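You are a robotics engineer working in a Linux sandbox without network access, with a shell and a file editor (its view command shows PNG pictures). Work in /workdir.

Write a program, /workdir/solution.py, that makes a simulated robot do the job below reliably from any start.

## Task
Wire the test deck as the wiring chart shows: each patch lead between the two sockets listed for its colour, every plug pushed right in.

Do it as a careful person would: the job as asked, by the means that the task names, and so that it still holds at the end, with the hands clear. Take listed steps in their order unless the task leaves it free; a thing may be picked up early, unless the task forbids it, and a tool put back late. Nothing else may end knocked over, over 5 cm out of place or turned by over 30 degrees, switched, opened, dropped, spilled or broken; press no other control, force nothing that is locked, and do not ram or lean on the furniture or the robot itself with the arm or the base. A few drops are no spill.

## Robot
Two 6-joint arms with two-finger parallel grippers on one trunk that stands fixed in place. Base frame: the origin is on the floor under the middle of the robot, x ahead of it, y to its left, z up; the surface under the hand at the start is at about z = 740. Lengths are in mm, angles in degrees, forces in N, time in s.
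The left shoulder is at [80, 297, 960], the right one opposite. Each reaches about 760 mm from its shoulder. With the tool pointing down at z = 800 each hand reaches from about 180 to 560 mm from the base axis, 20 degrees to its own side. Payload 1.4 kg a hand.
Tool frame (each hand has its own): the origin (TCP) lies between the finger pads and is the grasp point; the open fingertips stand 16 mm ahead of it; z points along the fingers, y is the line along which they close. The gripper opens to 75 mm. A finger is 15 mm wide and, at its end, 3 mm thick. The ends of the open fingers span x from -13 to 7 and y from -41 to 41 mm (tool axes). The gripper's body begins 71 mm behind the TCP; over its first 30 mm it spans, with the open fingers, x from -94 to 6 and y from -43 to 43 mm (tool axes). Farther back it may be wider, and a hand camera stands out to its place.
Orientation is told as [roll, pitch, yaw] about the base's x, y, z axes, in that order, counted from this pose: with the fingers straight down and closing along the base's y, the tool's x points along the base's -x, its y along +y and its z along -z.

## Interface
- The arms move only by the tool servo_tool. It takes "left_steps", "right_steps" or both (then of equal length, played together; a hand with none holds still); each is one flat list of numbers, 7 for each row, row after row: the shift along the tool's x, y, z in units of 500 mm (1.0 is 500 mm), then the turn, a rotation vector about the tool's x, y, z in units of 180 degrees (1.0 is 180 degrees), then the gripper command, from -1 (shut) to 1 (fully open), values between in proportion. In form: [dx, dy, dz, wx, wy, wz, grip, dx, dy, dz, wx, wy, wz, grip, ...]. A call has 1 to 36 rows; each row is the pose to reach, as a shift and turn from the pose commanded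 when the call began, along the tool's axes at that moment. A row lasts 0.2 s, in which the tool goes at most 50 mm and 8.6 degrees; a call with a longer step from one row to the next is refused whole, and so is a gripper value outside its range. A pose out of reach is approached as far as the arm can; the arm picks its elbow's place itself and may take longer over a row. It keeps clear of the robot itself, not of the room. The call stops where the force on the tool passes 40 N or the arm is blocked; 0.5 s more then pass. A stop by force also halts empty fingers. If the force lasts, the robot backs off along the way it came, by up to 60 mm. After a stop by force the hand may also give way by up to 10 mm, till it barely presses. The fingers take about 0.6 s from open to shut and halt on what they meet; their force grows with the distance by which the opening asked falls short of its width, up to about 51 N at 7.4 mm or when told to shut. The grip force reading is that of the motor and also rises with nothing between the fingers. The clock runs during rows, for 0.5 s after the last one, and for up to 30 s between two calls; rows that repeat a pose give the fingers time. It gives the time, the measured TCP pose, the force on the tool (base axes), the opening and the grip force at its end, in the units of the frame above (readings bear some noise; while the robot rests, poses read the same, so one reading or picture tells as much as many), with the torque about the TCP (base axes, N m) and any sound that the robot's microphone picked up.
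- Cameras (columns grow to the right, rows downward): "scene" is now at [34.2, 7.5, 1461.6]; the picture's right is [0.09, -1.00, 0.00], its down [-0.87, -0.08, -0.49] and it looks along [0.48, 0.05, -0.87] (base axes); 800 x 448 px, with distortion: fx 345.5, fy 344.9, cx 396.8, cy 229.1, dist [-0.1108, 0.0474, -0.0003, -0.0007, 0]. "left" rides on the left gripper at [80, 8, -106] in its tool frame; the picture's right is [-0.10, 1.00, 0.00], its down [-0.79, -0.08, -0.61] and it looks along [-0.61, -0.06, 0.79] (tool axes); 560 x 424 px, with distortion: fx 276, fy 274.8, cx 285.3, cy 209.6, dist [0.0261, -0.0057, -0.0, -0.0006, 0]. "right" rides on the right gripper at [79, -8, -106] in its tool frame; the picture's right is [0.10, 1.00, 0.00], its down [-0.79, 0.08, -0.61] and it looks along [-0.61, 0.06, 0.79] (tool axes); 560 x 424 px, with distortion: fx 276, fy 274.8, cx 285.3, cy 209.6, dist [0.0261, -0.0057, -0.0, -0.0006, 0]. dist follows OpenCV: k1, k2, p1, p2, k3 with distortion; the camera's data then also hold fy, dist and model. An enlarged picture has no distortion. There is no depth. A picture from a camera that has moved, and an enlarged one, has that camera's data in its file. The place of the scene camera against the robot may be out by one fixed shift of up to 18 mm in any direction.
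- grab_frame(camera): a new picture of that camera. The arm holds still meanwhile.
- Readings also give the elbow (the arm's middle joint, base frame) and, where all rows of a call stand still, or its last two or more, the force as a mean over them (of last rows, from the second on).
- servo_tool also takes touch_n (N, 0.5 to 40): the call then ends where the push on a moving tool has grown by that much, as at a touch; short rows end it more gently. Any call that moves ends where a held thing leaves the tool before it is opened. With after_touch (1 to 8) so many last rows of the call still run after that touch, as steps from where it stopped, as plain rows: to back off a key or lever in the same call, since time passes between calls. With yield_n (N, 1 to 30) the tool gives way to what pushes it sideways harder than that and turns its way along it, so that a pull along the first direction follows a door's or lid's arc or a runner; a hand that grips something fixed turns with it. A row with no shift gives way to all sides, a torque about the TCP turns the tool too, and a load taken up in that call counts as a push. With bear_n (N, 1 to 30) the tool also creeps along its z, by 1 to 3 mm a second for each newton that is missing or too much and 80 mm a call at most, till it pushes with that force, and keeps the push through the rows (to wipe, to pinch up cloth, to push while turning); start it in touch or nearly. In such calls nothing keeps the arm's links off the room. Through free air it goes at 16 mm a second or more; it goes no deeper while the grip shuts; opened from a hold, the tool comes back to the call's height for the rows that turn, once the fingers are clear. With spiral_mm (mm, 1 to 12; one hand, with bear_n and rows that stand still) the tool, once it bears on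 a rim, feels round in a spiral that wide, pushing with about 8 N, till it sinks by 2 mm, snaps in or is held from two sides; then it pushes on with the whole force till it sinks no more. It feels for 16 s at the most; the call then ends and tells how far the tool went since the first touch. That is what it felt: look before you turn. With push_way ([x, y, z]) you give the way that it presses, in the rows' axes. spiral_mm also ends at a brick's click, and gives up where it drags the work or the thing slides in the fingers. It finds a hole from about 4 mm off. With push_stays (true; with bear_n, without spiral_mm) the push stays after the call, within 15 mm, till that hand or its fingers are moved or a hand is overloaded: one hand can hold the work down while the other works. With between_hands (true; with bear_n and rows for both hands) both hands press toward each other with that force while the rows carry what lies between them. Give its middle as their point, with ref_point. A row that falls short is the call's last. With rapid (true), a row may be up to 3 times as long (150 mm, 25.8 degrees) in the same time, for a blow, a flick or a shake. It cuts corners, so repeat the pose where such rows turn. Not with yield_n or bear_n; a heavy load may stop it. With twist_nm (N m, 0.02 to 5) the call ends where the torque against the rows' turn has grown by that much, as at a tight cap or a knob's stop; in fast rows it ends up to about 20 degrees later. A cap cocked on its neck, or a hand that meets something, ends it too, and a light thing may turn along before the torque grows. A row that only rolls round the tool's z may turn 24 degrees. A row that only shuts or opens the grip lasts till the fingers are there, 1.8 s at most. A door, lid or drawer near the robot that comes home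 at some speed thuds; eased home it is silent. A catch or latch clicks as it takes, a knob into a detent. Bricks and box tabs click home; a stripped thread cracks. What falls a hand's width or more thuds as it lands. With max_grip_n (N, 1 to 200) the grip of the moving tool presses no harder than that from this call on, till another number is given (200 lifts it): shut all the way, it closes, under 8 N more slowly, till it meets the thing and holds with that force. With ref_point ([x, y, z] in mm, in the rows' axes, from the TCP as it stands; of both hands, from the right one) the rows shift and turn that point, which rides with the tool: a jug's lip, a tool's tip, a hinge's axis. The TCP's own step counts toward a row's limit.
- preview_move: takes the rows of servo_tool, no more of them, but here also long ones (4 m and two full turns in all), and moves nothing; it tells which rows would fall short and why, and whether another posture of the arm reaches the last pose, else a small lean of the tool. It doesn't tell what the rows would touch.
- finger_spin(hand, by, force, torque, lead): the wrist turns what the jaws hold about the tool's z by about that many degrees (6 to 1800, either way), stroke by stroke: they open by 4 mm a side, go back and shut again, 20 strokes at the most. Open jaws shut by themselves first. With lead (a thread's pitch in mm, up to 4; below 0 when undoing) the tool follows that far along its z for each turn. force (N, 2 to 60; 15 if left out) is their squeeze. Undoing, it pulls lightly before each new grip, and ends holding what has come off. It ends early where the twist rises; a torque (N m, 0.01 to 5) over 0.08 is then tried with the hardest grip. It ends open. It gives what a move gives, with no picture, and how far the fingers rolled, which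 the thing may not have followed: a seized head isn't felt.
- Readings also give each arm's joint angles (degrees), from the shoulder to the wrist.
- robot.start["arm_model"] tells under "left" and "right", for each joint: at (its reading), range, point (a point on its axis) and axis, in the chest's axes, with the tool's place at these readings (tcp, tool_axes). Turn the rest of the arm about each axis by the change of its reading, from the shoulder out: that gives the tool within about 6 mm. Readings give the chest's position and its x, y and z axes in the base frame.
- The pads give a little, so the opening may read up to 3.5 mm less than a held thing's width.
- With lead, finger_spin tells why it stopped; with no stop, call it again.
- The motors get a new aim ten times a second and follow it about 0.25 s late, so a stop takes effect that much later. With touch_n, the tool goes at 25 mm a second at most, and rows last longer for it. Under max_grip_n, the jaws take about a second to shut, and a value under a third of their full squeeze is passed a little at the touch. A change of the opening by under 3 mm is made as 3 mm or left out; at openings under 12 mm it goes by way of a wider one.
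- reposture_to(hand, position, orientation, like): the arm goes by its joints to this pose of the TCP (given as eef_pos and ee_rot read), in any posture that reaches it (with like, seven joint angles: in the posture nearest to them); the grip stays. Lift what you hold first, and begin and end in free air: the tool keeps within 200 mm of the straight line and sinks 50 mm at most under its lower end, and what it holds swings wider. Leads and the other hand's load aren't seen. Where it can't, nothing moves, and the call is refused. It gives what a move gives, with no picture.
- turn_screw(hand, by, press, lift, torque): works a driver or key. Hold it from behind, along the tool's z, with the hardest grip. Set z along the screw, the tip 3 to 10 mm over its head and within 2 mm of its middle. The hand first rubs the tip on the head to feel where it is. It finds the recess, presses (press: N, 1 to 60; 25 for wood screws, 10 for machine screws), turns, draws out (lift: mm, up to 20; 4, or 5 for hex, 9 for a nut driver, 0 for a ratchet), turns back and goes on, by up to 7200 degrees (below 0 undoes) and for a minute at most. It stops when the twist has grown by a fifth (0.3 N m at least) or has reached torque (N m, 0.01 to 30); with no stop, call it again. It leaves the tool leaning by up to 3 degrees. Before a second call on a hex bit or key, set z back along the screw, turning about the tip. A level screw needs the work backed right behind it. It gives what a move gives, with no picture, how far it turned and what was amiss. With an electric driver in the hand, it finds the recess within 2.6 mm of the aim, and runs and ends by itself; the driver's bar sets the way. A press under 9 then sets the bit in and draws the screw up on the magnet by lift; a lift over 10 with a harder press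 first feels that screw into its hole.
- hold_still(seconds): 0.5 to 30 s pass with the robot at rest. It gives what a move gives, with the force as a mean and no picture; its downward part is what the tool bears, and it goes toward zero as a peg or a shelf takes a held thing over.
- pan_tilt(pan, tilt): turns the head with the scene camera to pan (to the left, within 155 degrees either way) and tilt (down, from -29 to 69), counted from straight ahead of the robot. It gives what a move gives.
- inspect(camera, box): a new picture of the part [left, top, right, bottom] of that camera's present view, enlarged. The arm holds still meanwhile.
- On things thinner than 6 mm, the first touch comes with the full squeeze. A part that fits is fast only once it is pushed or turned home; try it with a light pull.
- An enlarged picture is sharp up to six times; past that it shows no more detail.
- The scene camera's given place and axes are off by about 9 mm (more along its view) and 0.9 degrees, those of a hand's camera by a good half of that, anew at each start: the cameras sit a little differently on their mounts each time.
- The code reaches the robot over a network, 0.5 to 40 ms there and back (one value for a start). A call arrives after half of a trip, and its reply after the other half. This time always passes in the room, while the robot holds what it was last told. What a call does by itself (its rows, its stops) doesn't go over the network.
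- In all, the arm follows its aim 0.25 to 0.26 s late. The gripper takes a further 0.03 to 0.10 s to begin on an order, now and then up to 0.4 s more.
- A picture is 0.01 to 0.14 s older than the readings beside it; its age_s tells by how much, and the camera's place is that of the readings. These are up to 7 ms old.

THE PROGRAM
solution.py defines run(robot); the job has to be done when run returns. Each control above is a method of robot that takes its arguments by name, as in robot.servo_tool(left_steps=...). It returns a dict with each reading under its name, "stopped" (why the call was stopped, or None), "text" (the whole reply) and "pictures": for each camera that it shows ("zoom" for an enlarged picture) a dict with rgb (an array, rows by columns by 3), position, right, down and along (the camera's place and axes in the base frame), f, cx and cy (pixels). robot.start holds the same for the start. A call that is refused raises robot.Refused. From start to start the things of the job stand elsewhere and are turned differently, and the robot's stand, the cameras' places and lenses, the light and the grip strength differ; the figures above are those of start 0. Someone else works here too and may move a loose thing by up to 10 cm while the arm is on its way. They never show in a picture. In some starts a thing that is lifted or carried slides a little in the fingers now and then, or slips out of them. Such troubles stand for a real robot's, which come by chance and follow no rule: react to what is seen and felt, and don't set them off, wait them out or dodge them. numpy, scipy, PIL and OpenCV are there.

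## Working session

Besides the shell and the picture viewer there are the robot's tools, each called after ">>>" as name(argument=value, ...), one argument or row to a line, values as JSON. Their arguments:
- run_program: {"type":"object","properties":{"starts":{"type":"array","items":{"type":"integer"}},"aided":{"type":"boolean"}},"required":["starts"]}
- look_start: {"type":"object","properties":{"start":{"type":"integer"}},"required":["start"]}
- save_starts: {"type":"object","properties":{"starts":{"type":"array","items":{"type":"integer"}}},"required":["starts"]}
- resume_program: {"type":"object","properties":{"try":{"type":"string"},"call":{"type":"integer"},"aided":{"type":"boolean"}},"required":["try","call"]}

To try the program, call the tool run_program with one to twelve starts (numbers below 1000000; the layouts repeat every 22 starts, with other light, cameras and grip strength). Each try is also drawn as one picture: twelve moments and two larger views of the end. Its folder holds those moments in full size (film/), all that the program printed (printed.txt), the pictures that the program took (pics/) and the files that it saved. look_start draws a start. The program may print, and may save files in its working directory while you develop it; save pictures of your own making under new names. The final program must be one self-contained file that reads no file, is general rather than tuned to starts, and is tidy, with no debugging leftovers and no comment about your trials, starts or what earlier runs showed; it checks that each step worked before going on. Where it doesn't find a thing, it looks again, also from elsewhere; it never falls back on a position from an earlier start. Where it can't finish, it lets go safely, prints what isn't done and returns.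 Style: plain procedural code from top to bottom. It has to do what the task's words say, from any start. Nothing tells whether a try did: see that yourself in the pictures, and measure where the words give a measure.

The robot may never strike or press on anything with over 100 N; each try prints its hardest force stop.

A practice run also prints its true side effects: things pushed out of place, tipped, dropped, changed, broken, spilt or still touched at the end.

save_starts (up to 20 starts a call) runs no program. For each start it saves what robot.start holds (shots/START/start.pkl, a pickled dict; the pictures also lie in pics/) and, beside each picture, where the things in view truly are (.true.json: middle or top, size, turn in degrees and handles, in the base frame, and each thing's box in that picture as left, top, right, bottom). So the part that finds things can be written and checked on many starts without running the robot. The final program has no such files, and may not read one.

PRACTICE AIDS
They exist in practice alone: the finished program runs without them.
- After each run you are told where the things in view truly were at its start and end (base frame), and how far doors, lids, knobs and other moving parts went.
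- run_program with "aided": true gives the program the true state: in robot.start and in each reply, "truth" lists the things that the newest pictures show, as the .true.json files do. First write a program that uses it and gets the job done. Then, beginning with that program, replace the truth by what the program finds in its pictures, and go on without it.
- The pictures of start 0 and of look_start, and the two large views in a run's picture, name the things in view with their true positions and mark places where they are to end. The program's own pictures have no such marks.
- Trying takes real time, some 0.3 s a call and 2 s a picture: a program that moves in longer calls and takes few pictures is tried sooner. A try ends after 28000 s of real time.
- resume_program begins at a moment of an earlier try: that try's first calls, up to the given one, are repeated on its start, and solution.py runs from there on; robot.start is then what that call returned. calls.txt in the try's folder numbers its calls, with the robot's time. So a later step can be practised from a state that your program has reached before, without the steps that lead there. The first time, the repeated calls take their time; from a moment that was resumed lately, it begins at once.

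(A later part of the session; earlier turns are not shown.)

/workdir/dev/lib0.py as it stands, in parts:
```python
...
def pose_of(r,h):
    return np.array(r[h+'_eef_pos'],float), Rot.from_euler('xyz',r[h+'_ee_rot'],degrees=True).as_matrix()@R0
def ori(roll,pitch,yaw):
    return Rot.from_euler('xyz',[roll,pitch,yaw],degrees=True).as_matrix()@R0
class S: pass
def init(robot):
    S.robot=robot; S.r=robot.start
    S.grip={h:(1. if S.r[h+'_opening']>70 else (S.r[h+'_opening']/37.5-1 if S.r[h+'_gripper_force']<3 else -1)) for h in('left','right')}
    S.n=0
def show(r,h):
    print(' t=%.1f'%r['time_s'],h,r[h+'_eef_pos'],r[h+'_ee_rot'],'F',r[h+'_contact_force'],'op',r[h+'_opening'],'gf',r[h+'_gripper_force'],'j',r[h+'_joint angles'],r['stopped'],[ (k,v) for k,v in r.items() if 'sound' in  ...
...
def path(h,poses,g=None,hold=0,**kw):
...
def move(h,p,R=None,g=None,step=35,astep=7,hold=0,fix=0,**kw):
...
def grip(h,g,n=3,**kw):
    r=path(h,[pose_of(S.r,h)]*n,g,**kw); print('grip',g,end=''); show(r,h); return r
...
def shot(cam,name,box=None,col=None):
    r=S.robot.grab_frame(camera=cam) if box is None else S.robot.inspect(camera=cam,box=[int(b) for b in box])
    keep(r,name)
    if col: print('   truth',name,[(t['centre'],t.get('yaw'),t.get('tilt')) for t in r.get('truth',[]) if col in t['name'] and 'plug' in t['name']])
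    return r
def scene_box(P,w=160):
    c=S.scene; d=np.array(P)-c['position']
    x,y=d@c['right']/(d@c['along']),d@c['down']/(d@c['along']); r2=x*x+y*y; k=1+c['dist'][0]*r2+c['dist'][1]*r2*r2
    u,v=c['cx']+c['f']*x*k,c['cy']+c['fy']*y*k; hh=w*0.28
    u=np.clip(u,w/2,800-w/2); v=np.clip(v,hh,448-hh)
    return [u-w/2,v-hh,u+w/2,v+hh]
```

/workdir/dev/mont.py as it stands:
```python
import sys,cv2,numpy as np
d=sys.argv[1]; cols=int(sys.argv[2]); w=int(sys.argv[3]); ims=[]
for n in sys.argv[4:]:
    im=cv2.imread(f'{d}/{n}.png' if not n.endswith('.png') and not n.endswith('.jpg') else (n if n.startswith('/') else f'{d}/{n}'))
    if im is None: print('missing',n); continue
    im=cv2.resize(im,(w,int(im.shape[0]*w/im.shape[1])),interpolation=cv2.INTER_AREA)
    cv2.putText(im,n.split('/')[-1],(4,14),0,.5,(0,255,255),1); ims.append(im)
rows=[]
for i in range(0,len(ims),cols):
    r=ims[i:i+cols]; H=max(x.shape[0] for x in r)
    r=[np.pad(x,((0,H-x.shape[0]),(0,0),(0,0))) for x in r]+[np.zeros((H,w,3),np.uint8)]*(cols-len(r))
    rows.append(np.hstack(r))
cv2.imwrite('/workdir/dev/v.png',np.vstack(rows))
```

View /workdir/dev/v.png

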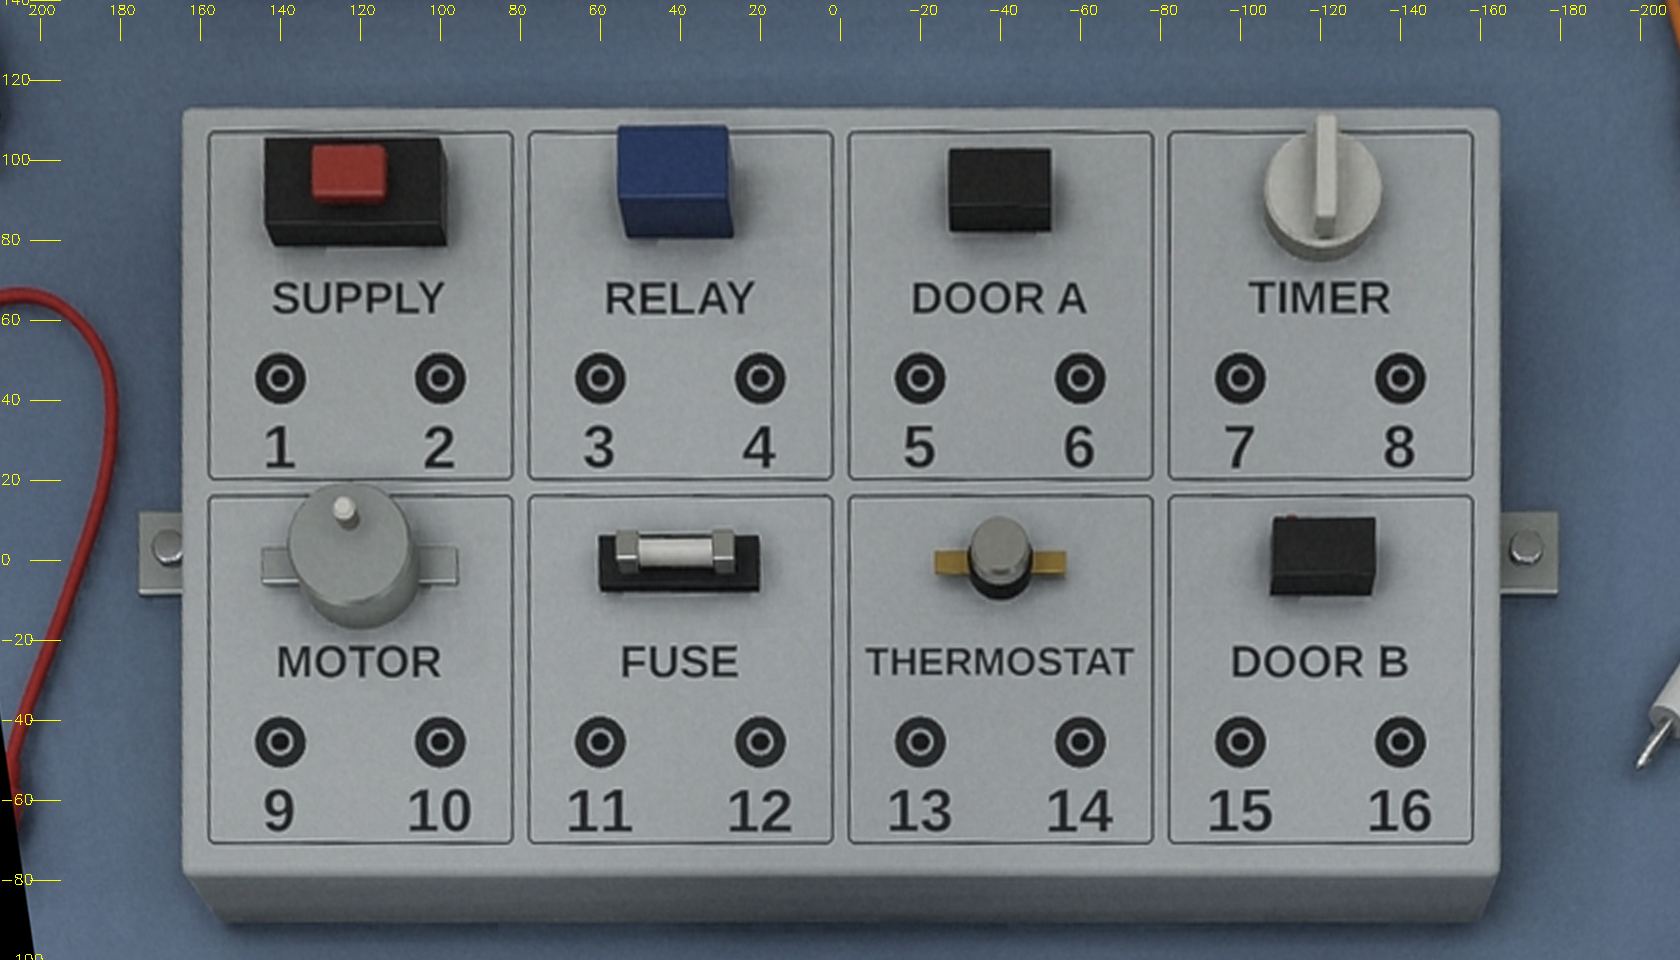

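```bash
cd /workdir; tail -3 runs/006_start4/calls.txt; cat dev/lib0.py > solution.py; cat >> solution.py <<'E'
def run(robot):
    init(robot); S.scene=shot('scene','s0')['pictures']['scene']
    S.grip={'left':-1,'right':1.}
    R=ori(0,0,90)
    move('left',[385,300,900],R)
    move('left',[385,280,773],R,fix=1)
    grip('left',-1,n=2,max_grip_n=20)
    B=[200,100,380,235]
    shot('left','w0',B,col='red')
    r=move('left',[385,255,773],R,touch_n=4,step=3)
    shot('left','w1',B,col='red'); shot('scene','w1s',scene_box([385,260,770],134))
    p0=pose_of(S.r,'left')[0]; L=29
    def arc(b): return (p0+np.array([0,L*np.cos(np.radians(b))-L-2.5,L*np.sin(np.radians(b))]),R)
    r=path('left',[arc(b) for b in (0,8,16,24,32)],hold=1); show(r,'left')
    shot('left','w2',B,col='red'); shot('scene','w2s',scene_box([385,260,770],134))
    r=path('left',[arc(b) for b in (40,48,56,64)],hold=1); show(r,'left')
    shot('left','w3',B,col='red'); shot('scene','w3s',scene_box([385,260,770],134))
    grip('left',-1,n=2,max_grip_n=200)
    move('left',pose_of(S.r,'left')[0]+[0,15,40],R)
    shot('left','w4',B,col='red')
    move('left',[340,200,900],ori(0,0,0),hold=2)
    shot('right','side1z',[200,130,380,265],col='red')
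E
```

```text
45 41.0 s hold_still
46 41.1 s grab_frame
47 42.6 s hold_still
```

>>> resume_program(
  try="runs/006_start4",
  call=47,
  aided=true,
)

```text
start 4: the program ran to its end; ended at 60 s after 20 calls; force stops 0; side effects: pc red lead b is still touched; picture: runs/007_start4/film.png
truly, at the start (base frame, mm): blue patch lead middle [523.0, 492.0, 743.0]; blue banana plug middle [427.0, 469.0, 746.0], turned -61.0 degrees; blue banana plug middle [451.0, 423.0, 746.0], turned -61.0 degrees; red patch lead middle [458.0, 313.0, 743.0]; red banana plug middle [371.0, 360.0, 746.0], turned -104.0 degrees; red banana plug middle [359.0, 310.0, 746.0], turned -104.0 degrees; white patch lead middle [469.0, -248.0, 743.0]; white banana plug middle [402.0, -174.0, 746.0], turned -123.0 degrees; white banana plug middle [374.0, -217.0, 746.0], turned -123.0 degrees; yellow patch lead middle [372.0, -286.0, 743.0]; yellow banana plug middle [276.0, -261.0, 746.0], turned -90.0 degrees; yellow banana plug middle [276.0, -313.0, 746.0], turned -90.0 degrees; purple patch lead middle [634.0, 402.0, 743.0]; purple banana plug middle [552.0, 459.0, 746.0], turned -110.0 degrees; purple banana plug middle [535.0, 411.0, 746.0], turned -110.0 degrees; black patch lead middle [670.0, 353.0, 744.0]
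truly, at the end (base frame, mm): blue patch lead middle [523.0, 492.0, 743.0]; blue banana plug middle [427.0, 469.0, 746.0], turned -61.0 degrees; blue banana plug middle [451.0, 423.0, 746.0], turned -61.0 degrees; red patch lead middle [411.0, 233.0, 803.0]; red banana plug middle [314.0, 264.0, 746.0], turned -84.0 degrees; red banana plug middle [337.0, 207.0, 890.0], turned -92.0 degrees; white patch lead middle [469.0, -248.0, 743.0]; white banana plug middle [402.0, -174.0, 746.0], turned -123.0 degrees; white banana plug middle [374.0, -217.0, 746.0], turned -123.0 degrees; yellow patch lead middle [372.0, -286.0, 743.0]; yellow banana plug middle [276.0, -261.0, 746.0], turned -90.0 degrees; yellow banana plug middle [276.0, -313.0, 746.0], turned -90.0 degrees; purple patch lead middle [634.0, 402.0, 743.0]; purple banana plug middle [552.0, 459.0, 746.0], turned -110.0 degrees; purple banana plug middle [535.0, 411.0, 746.0], turned -110.0 degrees; black patch lead middle [670.0, 353.0, 744.0]
move left [385. 300. 900.] n 14 real 5.24 t=46.0 left [387.4, 298.2, 904.1] [-1.4, -0.5, 89.2] F [-2.1, -1.2, -0.9] op 10.9 gf 56.4 j [-7.2, 13.7, 0.0, 106.6, 58.2, 90.3, 82.0] None []
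move left [385. 280. 773.] n 4 real 2.34 t=47.4 left [389.0, 280.7, 777.5] [-0.5, 0.3, 90.9] F [0.4, 0.6, 0.9] op 10.9 gf 56.4 j [-4.5, 28.3, 0.0, 119.3, 31.9, 89.7, 86.4] None []
move left [385. 280. 773.] n 1 real 1.33 t=48.1 left [385.8, 279.2, 773.2] [0.2, 0.0, 90.4] F [1.3, -0.1, 1.2] op 10.9 gf 55.4 j [-4.1, 29.0, 0.0, 119.4, 31.8, 90.0, 86.3] None []
grip -1 t=49.0 left [385.4, 279.1, 772.7] [0.2, 0.0, 90.4] F [0.8, 1.1, 1.0] op 10.9 gf 22.4 j [-4.1, 28.9, 0.0, 119.7, 31.6, 90.0, 86.3] None []
   truth w0 [([374.0, 291.0, 746.0], -1.0, 90), ([383.0, 272.0, 761.0], -2.0, 87)]
move left [385. 255. 773.] n 9 real 3.24 t=51.2 left [385.1, 278.8, 770.3] [0.3, -3.0, 90.7] F [0.5, 0.5, -0.2] op 10.9 gf 23.0 j [-2.4, 28.9, 0.0, 119.9, 31.4, 93.0, 88.2] stopped in row 8 (left hand): the force on the tool changed by as much as was asked; the commanded pose now lies on the row's line, as far along as the tool got []
   truth w1 [([374.0, 291.0, 746.0], -1.0, 90), ([383.0, 272.0, 758.0], -2.0, 84)]
 t=52.9 left [381.9, 277.9, 778.4] [0.8, -1.4, 90.1] F [-0.6, 0.7, -1.5] op 10.9 gf 22.3 j [-3.1, 27.8, 0.0, 119.6, 33.4, 91.4, 87.0] None []
   truth w2 [([373.0, 290.0, 746.0], 6.0, 90), ([380.0, 272.0, 765.0], -2.0, 85)]
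 t=54.5 left [383.6, 256.5, 798.2] [0.0, 1.5, 89.7] F [-1.3, -0.5, -0.7] op 10.9 gf 22.3 j [-0.8, 24.9, 0.0, 119.0, 36.3, 88.5, 88.8] None []
   truth w3 [([366.0, 279.0, 746.0], 15.0, 90), ([381.0, 251.0, 785.0], -3.0, 88)]
grip -1 t=55.5 left [385.0, 255.7, 800.4] [-0.4, 1.5, 89.6] F [1.5, 0.4, -0.4] op 10.9 gf 56.0 j [-0.7, 24.4, 0.0, 118.9, 36.2, 88.5, 88.9] None []
move left [385.  270.7 840.4] n 2 real 1.52 t=56.4 left [384.4, 267.1, 838.4] [0.5, 1.1, 90.4] F [0.6, 0.4, -1.4] op 10.9 gf 55.6 j [-2.5, 20.0, 0.0, 114.8, 45.6, 88.9, 87.8] None []
   truth w4 [([361.0, 271.0, 746.0], 15.0, 90), ([382.0, 259.0, 825.0], -2.0, 88)]
move left [340. 200. 900.] n 13 real 5.79 t=60.0 left [341.4, 202.2, 900.6] [0.3, -0.1, 0.3] F [0.4, 1.3, -0.4] op 10.9 gf 56.4 j [16.9, 17.2, 0.0, 103.0, 59.8, 90.3, 17.1] None []
   truth side1z [([314.0, 264.0, 746.0], -84.0, 90), ([337.0, 207.0, 890.0], -92.0, 89)]
```

```bash
cd /workdir; python3 dev/mont.py runs/007_start4 3 480 w0 w1 w2 w1s w2s w3s
```

```text
(no output)
```

View /workdir/dev/v.png

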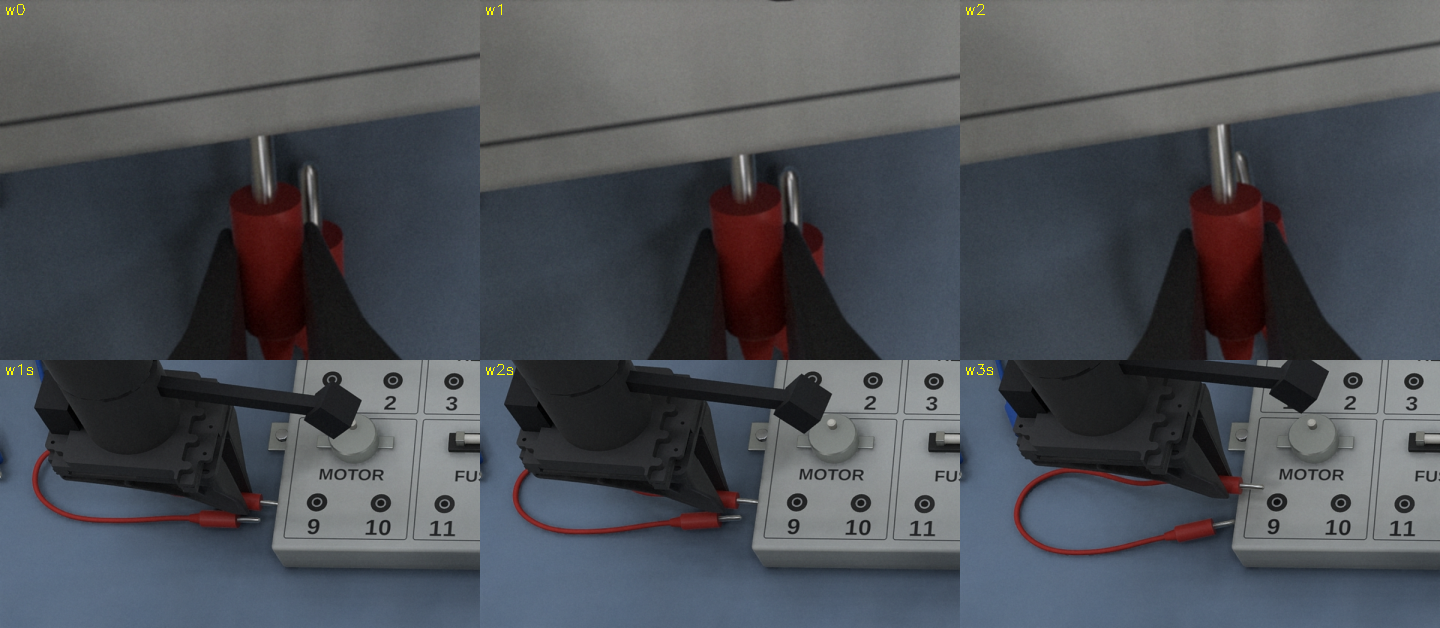

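```bash
cd /workdir; python3 - <<'E'
import pickle,numpy as np
def load(f):
    d=pickle.load(open(f,'rb')); return list(d['pictures'].values())[0],d
def back(c,u,v,z):
    d=c['along']+c['right']*(u-c['cx'])/c['f']+c['down']*(v-c['cy'])/c['f']
    return (c['position']+d*(z-c['position'][2])/d[2]).round(1)
c,_=load('runs/004_start4/z_left.pkl')
print(back(c,410,381,746),back(c,466,394,746),back(c,441,189,746),back(c,496,184,746))
c,_=load('runs/004_start4/z_deck.pkl')
print(back(c,757,312,746))
E
cat dev/lib0.py > solution.py; cat >> solution.py <<'E'
def run(robot):
    init(robot); S.scene=shot('scene','s0')['pictures']['scene']
    S.grip={'left':-1,'right':1.}
    move('right',[330,-150,930],ori(0,-50,90))
    yaw=-20; th=62
    R=ori(0,-th,yaw); fw=np.array([np.cos(np.radians(yaw)),np.sin(np.radians(yaw)),0]); up=np.array([0,0,1.])
    tip=np.array([366,105,770.]); off=R@np.array([29,0,10.])
    move('left',[330,130,900],R)
    move('left',tip-off+[0,0,10],R,fix=1)
    B=[200,100,380,235]
    grip('left',-1,n=2,max_grip_n=6)
    shot('left','w0',B,col='red'); shot('right','r0')
    r=move('left',tip-off-[0,0,10],R,step=5)
    shot('left','w1',B,col='red')
    p0=pose_of(S.r,'left')[0]
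    for k in range(4):
        r=S.robot.servo_tool(left_steps=[float(x) for i in (1,2,3) for x in list(R.T@(-fw*4*i-up*(0,0,1,2)[k]*i)/500)+[0,0,0,-1]]); S.r=r; show(r,'left')
        shot('left','w%d'%(k+2),B,col='red')
    shot('right','r1',[200,90,380,225])
    grip('left',-1,n=2,max_grip_n=200)
    move('left',pose_of(S.r,'left')[0]+[0,0,60],R)
    move('right',[330,-60,930],ori(0,-50,90))
    move('left',[340,200,900],ori(0,0,0),hold=2)
    shot('left','w6',B,col='red')
    shot('right','side1z',[200,130,380,265],col='red')
E
```

```text
[378.4 352.4 746. ] [366.4 302.4 746. ] [580.2 357.2 746. ] [586.3 306.2 746. ]
[ 407.4 -179.2  746. ]
```

>>> resume_program(
  try="runs/006_start4",
  call=47,
  aided=true,
)

```text
start 4: the program ran to its end; ended at 60 s after 25 calls; force stops 0; side effects: pc red lead b is still touched; picture: runs/008_start4/film.png
truly, at the start (base frame, mm): blue patch lead middle [523.0, 492.0, 743.0]; blue banana plug middle [427.0, 469.0, 746.0], turned -61.0 degrees; blue banana plug middle [451.0, 423.0, 746.0], turned -61.0 degrees; red patch lead middle [458.0, 313.0, 743.0]; red banana plug middle [371.0, 360.0, 746.0], turned -104.0 degrees; red banana plug middle [359.0, 310.0, 746.0], turned -104.0 degrees; white patch lead middle [469.0, -248.0, 743.0]; white banana plug middle [402.0, -174.0, 746.0], turned -123.0 degrees; white banana plug middle [374.0, -217.0, 746.0], turned -123.0 degrees; yellow patch lead middle [372.0, -286.0, 743.0]; yellow banana plug middle [276.0, -261.0, 746.0], turned -90.0 degrees; yellow banana plug middle [276.0, -313.0, 746.0], turned -90.0 degrees; purple patch lead middle [634.0, 402.0, 743.0]; purple banana plug middle [552.0, 459.0, 746.0], turned -110.0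 degrees; purple banana plug middle [535.0, 411.0, 746.0], turned -110.0 degrees; black patch lead middle [670.0, 353.0, 744.0]
truly, at the end (base frame, mm): blue patch lead middle [523.0, 492.0, 743.0]; blue banana plug middle [427.0, 469.0, 746.0], turned -61.0 degrees; blue banana plug middle [451.0, 423.0, 746.0], turned -61.0 degrees; red patch lead middle [409.0, 159.0, 817.0]; red banana plug middle [368.0, 233.0, 778.0], turned -137.0 degrees; red banana plug middle [338.0, 203.0, 901.0], turned -90.0 degrees; white patch lead middle [469.0, -248.0, 743.0]; white banana plug middle [402.0, -174.0, 746.0], turned -123.0 degrees; white banana plug middle [374.0, -217.0, 746.0], turned -123.0 degrees; yellow patch lead middle [372.0, -286.0, 743.0]; yellow banana plug middle [276.0, -261.0, 746.0], turned -90.0 degrees; yellow banana plug middle [276.0, -313.0, 746.0], turned -90.0 degrees; purple patch lead middle [634.0, 402.0, 743.0]; purple banana plug middle [552.0, 459.0, 746.0], turned -110.0 degrees; purple banana plug middle [535.0, 411.0, 746.0], turned -110.0 degrees; black patch lead middle [670.0, 353.0, 744.0]
ft [370.5 103.4 810.3] n 1 real 1.31 t=47.5 left [373.3, 100.6, 813.3] [-0.6, -62.9, -20.0] F [-4.9, 1.0, 6.3] op 10.9 gf 55.7 j [38.5, 21.1, 0.0, 157.2, -60.1, 105.9, 8.6] None []
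grip -1 t=48.4 left [373.5, 100.7, 813.4] [-0.8, -62.9, -19.8] F [-1.6, 0.6, 2.2] op 11.2 gf 7.7 j [38.4, 21.0, 0.0, 157.2, -60.1, 105.6, 8.6] None []
   truth w0 [([366.0, 231.0, 778.0], -139.0, 90), ([386.0, 104.0, 794.0], -112.0, 29)]
move left [370.5 103.4 790.3] n 5 real 2.41 t=50.0 left [382.4, 97.6, 803.1] [-1.7, -65.1, -18.3] F [-0.9, 0.2, 4.5] op 11.5 gf 8.2 j [38.2, 27.5, 0.0, 156.1, -67.6, 106.4, 8.6] None []
   truth w1 [([364.0, 228.0, 778.0], -139.0, 90), ([393.0, 102.0, 788.0], -113.0, 52)]
 t=51.1 left [375.5, 99.6, 803.2] [-2.4, -65.4, -17.7] F [2.4, -1.3, 2.1] op 11.5 gf 8.9 j [38.8, 27.5, 0.0, 157.9, -69.6, 106.7, 9.0] None []
   truth w2 [([364.0, 228.0, 778.0], -139.0, 90), ([387.0, 106.0, 788.0], -113.0, 53)]
 t=52.3 left [364.0, 104.5, 802.0] [-2.2, -65.2, -17.8] F [1.9, -1.4, 0.7] op 11.5 gf 9.2 j [39.7, 27.2, 0.0, 160.6, -71.7, 107.7, 9.4] None []
   truth w3 [([364.0, 228.0, 778.0], -139.0, 90), ([376.0, 111.0, 787.0], -113.0, 55)]
 t=53.4 left [354.1, 108.3, 801.0] [-2.4, -65.4, -17.5] F [1.2, 0.4, 4.7] op 11.5 gf 8.8 j [40.6, 27.3, 0.0, 162.9, -74.1, 108.5, 9.9] None []
   truth w4 [([364.0, 228.0, 778.0], -139.0, 90), ([367.0, 115.0, 787.0], -113.0, 56)]
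 t=54.6 left [343.8, 110.8, 800.4] [-3.5, -66.4, -16.2] F [2.7, -1.1, 6.4] op 11.5 gf 8.8 j [42.1, 29.1, 0.0, 165.4, -79.4, 110.1, 10.7] None []
   truth w5 [([364.0, 228.0, 778.0], -139.0, 90), ([357.0, 118.0, 787.0], -113.0, 56)]
grip -1 t=55.6 left [343.6, 110.9, 800.4] [-3.4, -66.6, -16.2] F [1.7, -0.9, 5.3] op 10.9 gf 56.0 j [42.2, 29.3, 0.0, 165.5, -79.7, 110.4, 10.7] None []
move left [343.6 110.9 860.4] n 2 real 1.44 t=56.5 left [328.5, 120.8, 825.1] [4.7, -54.4, -24.2] F [0.1, 0.0, -1.7] op 10.9 gf 55.9 j [42.0, 4.1, 0.0, 160.7, -37.0, 109.0, 10.9] None []
move right [330. -60. 930.] n 3 real 1.16 t=57.6 right [325.9, -62.6, 930.1] [0.6, -50.5, 89.9] F [-1.1, -0.7, 0.2] op 74.9 gf 0.0 j [27.1, 2.1, 0.0, 122.3, 27.2, 46.3, -51.5] None []
move left [340. 200. 900.] n 9 real 4.72 t=60.3 left [340.4, 199.8, 906.3] [-0.8, -1.2, -1.0] F [-2.4, 0.4, -0.4] op 10.9 gf 56.6 j [17.1, 15.5, 0.0, 103.6, 59.5, 89.6, 16.1] None []
   truth w6 [([368.0, 233.0, 778.0], -137.0, 90), ([338.0, 203.0, 901.0], -90.0, 121)]
   truth side1z [([368.0, 233.0, 778.0], -137.0, 90), ([338.0, 203.0, 901.0], -90.0, 121)]
```

```bash
cd /workdir; cat > dev/kin.py <<'E'
import pickle,numpy as np
from scipy.spatial.transform import Rotation as Rot
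np.set_printoptions(precision=2,suppress=True,linewidth=200)
R0=np.diag([-1.,1.,-1.])
def fk_model(m,q):
    T=np.eye(4)
    pts=[]
    for i in range(7):
        a=np.array(m['axis'][i],float); p=np.array(m['point'][i],float)
        pts.append((T[:3,:3]@p+T[:3,3],T[:3,:3]@a))
        if not a.any(): continue
        R=Rot.from_rotvec(a/np.linalg.norm(a)*np.radians(q[i]-m['at'][i])).as_matrix()
        A=np.eye(4);A[:3,:3]=R;A[:3,3]=p-R@p; T=T@A
    return T[:3,:3]@m['tcp']+T[:3,3], T[:3,:3]@np.array(m['tool_axes']).T, pts
if __name__=='__main__':
  for s in (0,4,7):
    st=pickle.load(open(f'shots/{s}/start.pkl','rb'))
    for h in('left','right'):
        m=st['arm_model'][h]
        p,R,pts=fk_model(m,[0,0,0,90,90,90,0])
        print(h,p,R.round(3).tolist()); print([ (a.round(1).tolist(),b.round(2).tolist()) for a,b in pts])
E
python3 dev/kin.py
```

```text
left [281.01 300.    83.69] [[-1.0, -0.0, -0.0], [-0.0, 1.0, -0.0], [-0.0, -0.0, -1.0]]
[([60.0, 300.0, -40.9], [0.0, 0.0, -1.0]), ([80.0, 300.0, -0.0], [-0.0, 1.0, 0.0]), ([80.0, 300.0, -0.0], [0.0, 0.0, 0.0]), ([80.0, 300.0, 264.0], [-0.0, 1.0, -0.0]), ([325.0, 300.0, 324.0], [-0.0, 1.0, 0.0]), ([364.5, 300.0, 250.0], [1.0, 0.0, 0.0]), ([325.0, 300.0, 214.7], [0.0, 0.0, 1.0])]
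right [ 281.04 -300.01   83.65] [[-1.0, 0.0, 0.0], [0.0, 1.0, -0.0], [0.0, -0.0, -1.0]]
[([60.0, -300.0, -40.9], [0.0, 0.0, 1.0]), ([80.0, -300.0, 0.0], [0.0, 1.0, 0.0]), ([80.0, -300.0, 0.0], [0.0, 0.0, 0.0]), ([80.0, -299.9, 263.9], [0.0, 1.0, -0.0]), ([325.0, -300.0, 323.9], [0.0, 1.0, -0.0]), ([364.5, -300.0, 250.0], [-1.0, 0.0, 0.0]), ([325.1, -300.0, 214.6], [0.0, -0.0, -1.0])]
left [281.04 300.03  83.7 ] [[-1.0, -0.0, 0.0], [-0.0, 1.0, -0.0], [0.0, -0.0, -1.0]]
[([60.0, 300.0, -40.9], [0.0, 0.0, -1.0]), ([80.0, 300.0, 0.0], [-0.0, 1.0, 0.0]), ([80.0, 300.0, 0.0], [0.0, 0.0, 0.0]), ([80.1, 300.0, 264.0], [-0.0, 1.0, -0.0]), ([325.1, 300.0, 324.0], [-0.0, 1.0, 0.0]), ([364.5, 300.1, 249.9], [1.0, 0.0, 0.0]), ([325.0, 300.0, 214.7], [-0.0, 0.0, 1.0])]
right [ 281.01 -299.99   83.73] [[-1.0, 0.0, -0.0], [-0.0, 1.0, 0.0], [0.0, 0.0, -1.0]]
[([60.0, -300.0, -40.9], [0.0, 0.0, 1.0]), ([80.0, -300.0, -0.0], [0.0, 1.0, 0.0]), ([80.0, -300.0, -0.0], [0.0, 0.0, 0.0]), ([80.1, -300.0, 264.0], [0.0, 1.0, -0.0]), ([325.1, -300.0, 323.9], [0.0, 1.0, 0.0]), ([364.6, -300.0, 249.9], [-1.0, 0.0, 0.0]), ([325.0, -300.0, 214.6], [-0.0, 0.0, -1.0])]
left [280.97 300.02  83.68] [[-1.0, 0.0, 0.0], [0.0, 1.0, 0.0], [-0.0, 0.0, -1.0]]
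[([60.0, 300.0, -40.9], [0.0, 0.0, -1.0]), ([80.0, 300.0, 0.0], [0.0, 1.0, 0.0]), ([80.0, 300.0, 0.0], [0.0, 0.0, 0.0]), ([80.0, 300.0, 264.0], [0.0, 1.0, -0.0]), ([324.9, 300.0, 324.0], [0.0, 1.0, -0.0]), ([364.5, 300.0, 250.0], [1.0, -0.0, 0.0]), ([325.0, 300.0, 214.7], [-0.0, -0.0, 1.0])]
right [ 281.01 -299.98   83.7 ] [[-1.0, 0.0, 0.0], [-0.0, 1.0, 0.0], [-0.0, 0.0, -1.0]]
[([60.0, -300.0, -40.9], [0.0, 0.0, 1.0]), ([80.0, -299.9, -0.0], [0.0, 1.0, 0.0]), ([80.0, -299.9, -0.0], [0.0, 0.0, 0.0]), ([80.0, -300.0, 264.0], [0.0, 1.0, 0.0]), ([325.0, -300.0, 324.0], [0.0, 1.0, 0.0]), ([364.5, -300.0, 250.1], [-1.0, 0.0, -0.0]), ([325.0, -300.0, 214.7], [0.0, 0.0, -1.0])]
```

```bash
cd /workdir; cat > dev/kin.py <<'E'
import numpy as np
from scipy.spatial.transform import Rotation as Rot
np.set_printoptions(precision=1,suppress=True,linewidth=200)
R0=np.diag([-1.,1.,-1.])
SIDE={'left':1,'right':-1}
LO=np.array([-145,-85,5,-85,5,-115]);HI=np.array([170,115,172,85,175,115])
def rot(ax,deg):
    c,s=np.cos(np.radians(deg)),np.sin(np.radians(deg))
    return np.array({'x':[[1,0,0],[0,c,-s],[0,s,c]],'y':[[c,0,s],[0,1,0],[-s,0,c]],'z':[[c,-s,0],[s,c,0],[0,0,1]]}[ax])
def ori(roll,pitch,yaw): return rot('z',yaw)@rot('y',pitch)@rot('x',roll)@R0
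def fk(h,q):
    s=SIDE[h]; R=rot('z',-s*q[0]); p=np.array([60,300.*s,960])+R@[20,0,0]
    R=R@rot('y',q[1]); p=p+R@[0,0,264]
    R=R@rot('y',q[2]-90); p=p+R@[245,0,60]
    R=R@rot('y',q[3]-90); p=p+R@[0,0,-74]
    R=R@rot('x',s*(q[4]-90))@rot('z',s*q[5])
    return p+R@[-44,0,-166.3],R@R0
def ik(h,p,R):
    s=SIDE[h]; w=p+R@[-44,0,-166.3]-[60,300*s,960]
    az=np.degrees(np.arctan2(w[1],w[0]))
    M=rot('z',-az)@R@R0
    ph=np.degrees(np.arctan2(M[0,2],M[2,2])); j5=np.degrees(np.arcsin(np.clip(-M[1,2],-1,1))); j6=np.degrees(np.arctan2(M[1,0],M[1,1]))
    r=np.hypot(w[0],w[1])-20+74*np.sin(np.radians(ph)); z=w[2]+74*np.cos(np.radians(ph))
    d=np.hypot(r,z); f=np.hypot(245,60)
    c=(264**2+d*d-f*f)/(2*264*d); c2=(264**2+f*f-d*d)/(2*264*f)
    if abs(c)>1 or abs(c2)>1: return None
    j2=90-np.degrees(np.arctan2(z,r)+np.arccos(c)); j3=180-np.degrees(np.arccos(c2))+np.degrees(np.arctan2(60,245))
    return np.array([-s*az,j2,j3,ph+180-j2-j3,90+s*j5,s*j6])
def margin(h,p,R):
    q=ik(h,np.array(p,float),R)
    if q is None: return -99
    return min((q-LO).min(),(HI-q).min(),q[2]-25)
if __name__=='__main__':
    print(fk('left',[38.5,21.1,157.2,-60.1,105.9,8.6])[0],ik('left',np.array([373.3,100.6,813.3]),ori(-.6,-62.9,-20)))
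    print(ik('right',np.array([332.9,-62.2,933.4]),ori(-.5,-49.7,90.2)))
    print('front wall, left arm: best margin over yaw; rows x, cols y')
    for th in (0,20,30):
      for yaw in (-180,-165,-150):
        print('tilt',th,'yaw',yaw)
        for x in (250,300,350): print('  ',x,[int(margin('left',[x,y,775],ori(0,-th,yaw))) for y in range(200,-251,-50)])
    print('left wall')
    for th in (20,30,40):
        for x in (300,400,500): print('  ',th,x,[int(margin('left',[x,y,780],ori(0,-th,90))) for y in range(400,99,-50)])
E
python3 dev/kin.py
```

```text
[373.6 100.7 813.4] [ 38.5  21.1 157.2 -60.  105.8   8.6]
[ 27.2   2.7 120.6  28.1  47.5 -51.5]
front wall, left arm: best margin over yaw; rows x, cols y
tilt 0 yaw -180
   250 [-30, -19, -11, -5, 0, 2, 4, 7, 8, -99]
   300 [-37, -27, -19, -13, -8, -4, -1, 1, -99, -99]
   350 [-42, -33, -25, -19, -14, -10, -6, -3, -99, -99]
tilt 0 yaw -165
   250 [-12, -2, 5, 10, 14, 17, 20, 22, -4, -99]
   300 [-20, -10, -3, 2, 7, 11, 14, 16, -99, -99]
   350 [-25, -16, -9, -3, 1, 5, 8, 10, -99, -99]
tilt 0 yaw -150
   250 [3, 13, 20, 25, 29, 32, 35, 24, -99, -99]
   300 [-3, 5, 12, 18, 22, 26, 29, 18, -99, -99]
   350 [-9, 0, 6, 12, 16, 20, 24, -99, -99, -99]
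tilt 20 yaw -180
   250 [-40, -30, -22, -16, -11, -7, -3, 0, -99, -99]
   300 [-44, -36, -28, -22, -17, -12, -9, -6, -99, -99]
   350 [-47, -40, -33, -27, -22, -17, -14, -99, -99, -99]
tilt 20 yaw -165
   250 [-26, -16, -7, -1, 4, 8, 11, 14, -99, -99]
   300 [-31, -21, -14, -7, -2, 2, 6, 9, -99, -99]
   350 [-34, -26, -19, -12, -7, -2, 1, -99, -99, -99]
tilt 20 yaw -150
   250 [-12, -1, 7, 14, 19, 24, 27, 28, 2, -99]
   300 [-16, -7, 0, 7, 13, 18, 21, 19, -99, -99]
   350 [-19, -11, -4, 2, 7, 12, 16, -99, -99, -99]
tilt 30 yaw -180
   250 [-44, -36, -28, -22, -17, -12, -9, -6, -99, -99]
   300 [-48, -40, -33, -27, -22, -18, -14, -99, -99, -99]
   350 [-50, -43, -37, -32, -27, -22, -99, -99, -99, -99]
tilt 30 yaw -165
   250 [-33, -23, -15, -8, -2, 2, 6, 10, -99, -99]
   300 [-36, -28, -20, -13, -8, -3, 0, -99, -99, -99]
   350 [-38, -31, -24, -18, -13, -8, -4, -99, -99, -99]
tilt 30 yaw -150
   250 [-20, -9, 0, 7, 14, 19, 23, 27, 7, -99]
   300 [-23, -14, -6, 1, 7, 12, 17, 17, -99, -99]
   350 [-25, -17, -10, -3, 2, 7, 12, -99, -99, -99]
left wall
   20 300 [32, 30, 21, 8, -2, -11, -18]
   20 400 [39, 31, 22, 13, 5, -2, -9]
   20 500 [36, 29, 22, 15, 9, 3, -2]
   30 300 [29, 26, 12, 0, -9, -18, -24]
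   30 400 [35, 25, 16, 7, -1, -8, -14]
   30 500 [33, 25, 18, 10, 4, -2, -7]
   40 300 [28, 17, 3, -8, -18, -25, -31]
   40 400 [30, 19, 9, 0, -8, -15, -21]
   40 500 [29, 21, 12, 4, -2, -8, -99]
```

```bash
cd /workdir; cat dev/lib0.py > solution.py; cat >> solution.py <<'E'
def run(robot):
    init(robot); S.scene=shot('scene','s0')['pictures']['scene']
    S.grip={'left':-1,'right':1.}
    E=np.array([300,110,880.]); R=ori(0,0,-20); Rh=ori(0,-90,55)
    move('left',E-R@[55,0,-8]+[0,0,100],R)
    move('left',E-R@[55,0,-8],R)
    ph=E+Rh@[-6,7,2]
    move('right',ph-Rh@[0,0,60],Rh,g=-1)
    move('right',ph,Rh,fix=2)
    B=[200,100,380,235]
    grip('left',-1,n=2,max_grip_n=8)
    shot('left','w0',col='red'); shot('right','r0')
    move('left',E-R@[19,0,-8],R,fix=1)
    shot('left','w1',B,col='red'); shot('right','r1',[190,110,370,245]); shot('scene','s1',scene_box(E,200))
    for k,z in enumerate((12,24,36,48)):
        move('left',E-R@[19,0,z],R,step=6); show(S.r,'right')
        shot('left','w%d'%(k+2),B,col='red')
        shot('right','r%d'%(k+2),[190,110,370,245])
    grip('left',-1,n=2,max_grip_n=200)
    move('left',E-R@[55,0,48],R)
    shot('left','w6',B,col='red')
E
```

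```text
(no output)
```

>>> resume_program(
  try="runs/006_start4",
  call=47,
  aided=true,
)

```text
start 4: the program ran to its end; ended at 60 s after 30 calls; force stops 0; side effects: pc red lead b is still touched; picture: runs/009_start4/film.png
truly, at the start (base frame, mm): blue patch lead middle [523.0, 492.0, 743.0]; blue banana plug middle [427.0, 469.0, 746.0], turned -61.0 degrees; blue banana plug middle [451.0, 423.0, 746.0], turned -61.0 degrees; red patch lead middle [458.0, 313.0, 743.0]; red banana plug middle [371.0, 360.0, 746.0], turned -104.0 degrees; red banana plug middle [359.0, 310.0, 746.0], turned -104.0 degrees; white patch lead middle [469.0, -248.0, 743.0]; white banana plug middle [402.0, -174.0, 746.0], turned -123.0 degrees; white banana plug middle [374.0, -217.0, 746.0], turned -123.0 degrees; yellow patch lead middle [372.0, -286.0, 743.0]; yellow banana plug middle [276.0, -261.0, 746.0], turned -90.0 degrees; yellow banana plug middle [276.0, -313.0, 746.0], turned -90.0 degrees; purple patch lead middle [634.0, 402.0, 743.0]; purple banana plug middle [552.0, 459.0, 746.0], turned -110.0 degrees; purple banana plug middle [535.0, 411.0, 746.0], turned -110.0 degrees; black patch lead middle [670.0, 353.0, 744.0]
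truly, at the end (base frame, mm): red patch lead middle [409.0, 114.0, 850.0]; red banana plug middle [368.0, 233.0, 779.0], turned 141.0 degrees; red banana plug middle [349.0, 97.0, 916.0], turned -106.0 degrees; white patch lead middle [469.0, -248.0, 743.0]; white banana plug middle [402.0, -174.0, 746.0], turned -123.0 degrees; white banana plug middle [374.0, -217.0, 746.0], turned -123.0 degrees; yellow patch lead middle [372.0, -286.0, 743.0]; purple patch lead middle [634.0, 402.0, 743.0]; purple banana plug middle [535.0, 411.0, 746.0], turned -110.0 degrees; black patch lead middle [670.0, 353.0, 744.0]; black banana plug middle [572.0, 366.0, 746.0], turned -84.0 degrees; black banana plug middle [578.0, 315.0, 746.0], turned -82.0 degrees; orange patch lead middle [658.0, -191.0, 743.0]; orange banana plug middle [557.0, -184.0, 746.0], turned -72.0 degrees; orange banana plug middle [572.0, -234.0, 746.0], turned -72.0 degrees; green patch lead middle [602.0, -274.0, 743.0]
 2 real 1.37 t=52.4 left [318.8, 104.3, 867.0] [0.0, 1.3, -20.4] F [1.6, -1.8, -0.2] op 11.5 gf 8.3 j [35.0, 26.2, 0.0, 98.7, 56.4, 89.7, 14.6] None []
move left [317.9 103.5 872. ] n 1 real 1.34 t=53.1 left [316.4, 104.0, 870.8] [0.2, 0.3, -20.0] F [1.2, -0.9, 0.8] op 11.5 gf 8.3 j [35.4, 24.7, 0.0, 99.7, 55.9, 90.1, 15.3] None []
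   truth w1 [([361.0, 231.0, 778.0], -165.0, 90), ([316.0, 115.0, 860.0], -112.0, 90)]
move left [317.9 103.5 892. ] n 4 real 2.18 t=54.6 left [314.7, 105.0, 888.3] [0.1, 0.2, -20.1] F [0.1, 0.8, -1.3] op 11.5 gf 7.9 j [35.4, 22.9, 0.0, 98.0, 59.2, 90.1, 15.3] None []
 t=54.6 right [295.6, 116.8, 888.4] [21.8, -89.7, 33.0] F [1.2, 0.0, 1.3] op 0.0 gf 39.7 j [63.5, 34.9, 0.0, 143.0, -87.6, 98.7, 0.2] None []
   truth w2 [([362.0, 231.0, 778.0], -165.0, 90), ([314.0, 116.0, 878.0], -112.0, 90)]
move left [317.9 103.5 904. ] n 3 real 2.15 t=56.0 left [317.3, 105.9, 900.5] [0.9, 0.2, -20.2] F [1.0, -0.3, -3.3] op 11.5 gf 8.2 j [35.4, 22.8, 0.0, 95.4, 62.3, 90.8, 15.2] None []
 t=56.0 right [298.3, 118.3, 897.9] [165.0, -88.1, -110.8] F [0.2, -0.9, 2.8] op 0.0 gf 39.5 j [63.5, 34.9, 0.0, 142.7, -89.5, 99.3, 0.2] None []
   truth w3 [([364.0, 232.0, 778.0], -164.0, 90), ([317.0, 117.0, 889.0], -113.0, 85)]
move left [317.9 103.5 916. ] n 3 real 2.00 t=57.2 left [318.0, 106.1, 909.8] [1.0, 0.5, -20.0] F [-0.5, 1.0, -5.0] op 11.5 gf 8.9 j [35.3, 22.6, 0.0, 93.5, 64.6, 90.8, 15.3] None []
 t=57.2 right [299.5, 118.5, 899.1] [165.2, -87.8, -111.4] F [0.4, -1.4, 3.0] op 0.0 gf 39.4 j [63.5, 34.9, 0.0, 142.5, -89.6, 99.7, 0.2] None []
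   truth w4 [([366.0, 233.0, 778.0], -162.0, 90), ([319.0, 117.0, 894.0], -112.0, 69)]
move left [317.9 103.5 928. ] n 4 real 2.59 t=58.6 left [319.0, 99.0, 938.0] [-1.4, -1.1, -20.0] F [-0.2, 0.8, -1.6] op 11.5 gf 9.2 j [35.2, 20.7, 0.0, 89.4, 68.5, 88.9, 15.2] None []
 t=58.6 right [299.6, 118.4, 895.6] [161.7, -88.7, -107.9] F [-0.4, -1.1, 1.1] op 0.0 gf 39.3 j [63.5, 34.9, 0.0, 142.4, -88.6, 99.7, 0.2] None []
   truth w5 [([367.0, 234.0, 779.0], 145.0, 81), ([321.0, 108.0, 919.0], -106.0, 43)]
grip -1 t=59.5 left [319.4, 98.4, 939.5] [-1.6, -1.4, -20.0] F [1.2, -0.3, -0.3] op 10.9 gf 55.7 j [35.2, 20.4, 0.0, 89.4, 68.4, 88.8, 15.2] None []
move left [351.7  91.2 928. ] n 2 real 1.28 t=60.5 left [349.5, 89.8, 934.0] [-1.1, -1.0, -19.8] F [-1.5, 0.9, -0.5] op 10.9 gf 56.1 j [33.9, 27.8, 0.0, 80.1, 70.8, 89.2, 14.1] None []
   truth w6 [([368.0, 233.0, 779.0], 141.0, 83), ([349.0, 97.0, 916.0], -106.0, 44)]
```

```bash
cd /workdir; head -12 runs/009_start4/printed.txt | cut -c1-230; python3 dev/mont.py runs/009_start4 4 420 w0 r0 s1 w1 r1 r3 r4 r5 w3 w4 w5 w6
```

```text
move left [351.7  91.2 972. ] n 7 real 3.26 t=44.5 left [353.3, 93.8, 977.9] [0.4, -1.8, -19.3] F [-2.2, 1.3, -1.6] op 10.9 gf 56.4 j [33.8, 27.9, 0.0, 70.0, 80.6, 90.8, 14.4] None []
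move left [351.7  91.2 872. ] n 4 real 2.26 t=45.9 left [353.6, 86.6, 876.8] [-0.2, -0.3, -20.0] F [-0.7, 1.0, 0.6] op 10.9 gf 56.4 j [34.2, 32.2, 0.0, 86.8, 60.8, 89.9, 14.2] None []
move right [261.   66.5 886. ] n 8 real 2.31 t=48.0 right [266.3, 52.2, 895.0] [-14.9, -85.3, 74.0] F [1.0, -0.2, 1.9] op 0.0 gf 39.6 j [60.2, 22.2, 0.0, 159.6, -87.2, 91.2, -1.1] None []
move right [295.4 115.7 886. ] n 3 real 1.20 t=49.1 right [295.5, 115.7, 887.7] [-9.7, -89.5, 64.6] F [-0.5, -1.3, 1.3] op 0.0 gf 39.2 j [63.4, 34.8, 0.0, 143.3, -87.5, 98.5, 0.0] None []
move right [295.4 115.7 886. ] n 1 real 0.76 t=49.8 right [295.3, 115.9, 887.8] [-9.0, -89.5, 64.0] F [-0.5, -2.1, 1.8] op 0.0 gf 39.9 j [63.5, 34.8, 0.0, 143.2, -87.5, 98.5, 0.0] None []
move right [295.4 115.7 886. ] n 1 real 0.60 t=50.5 right [295.7, 116.6, 887.8] [-9.2, -89.6, 64.2] F [-0.5, -0.7, 1.1] op 0.0 gf 39.6 j [63.4, 34.9, 0.0, 143.0, -87.5, 98.4, 0.0] None []
grip -1 t=51.5 left [352.7, 87.0, 875.2] [-0.4, 0.1, -20.2] F [0.2, -0.3, 1.0] op 11.5 gf 7.7 j [34.2, 32.4, 0.0, 86.8, 60.8, 89.6, 14.0] None []
   truth w0 [([371.0, 235.0, 778.0], 26.0, 87), ([352.0, 97.0, 865.0], -113.0, 90)]
move left [317.9 103.5 872. ] n 2 real 1.37 t=52.4 left [318.8, 104.3, 867.0] [0.0, 1.3, -20.4] F [1.6, -1.8, -0.2] op 11.5 gf 8.3 j [35.0, 26.2, 0.0, 98.7, 56.4, 89.7, 14.6] None []
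move left [317.9 103.5 872. ] n 1 real 1.34 t=53.1 left [316.4, 104.0, 870.8] [0.2, 0.3, -20.0] F [1.2, -0.9, 0.8] op 11.5 gf 8.3 j [35.4, 24.7, 0.0, 99.7, 55.9, 90.1, 15.3] None []
   truth w1 [([361.0, 231.0, 778.0], -165.0, 90), ([316.0, 115.0, 860.0], -112.0, 90)]
move left [317.9 103.5 892. ] n 4 real 2.18 t=54.6 left [314.7, 105.0, 888.3] [0.1, 0.2, -20.1] F [0.1, 0.8, -1.3] op 11.5 gf 7.9 j [35.4, 22.9, 0.0, 98.0, 59.2, 90.1, 15.3] None []
```

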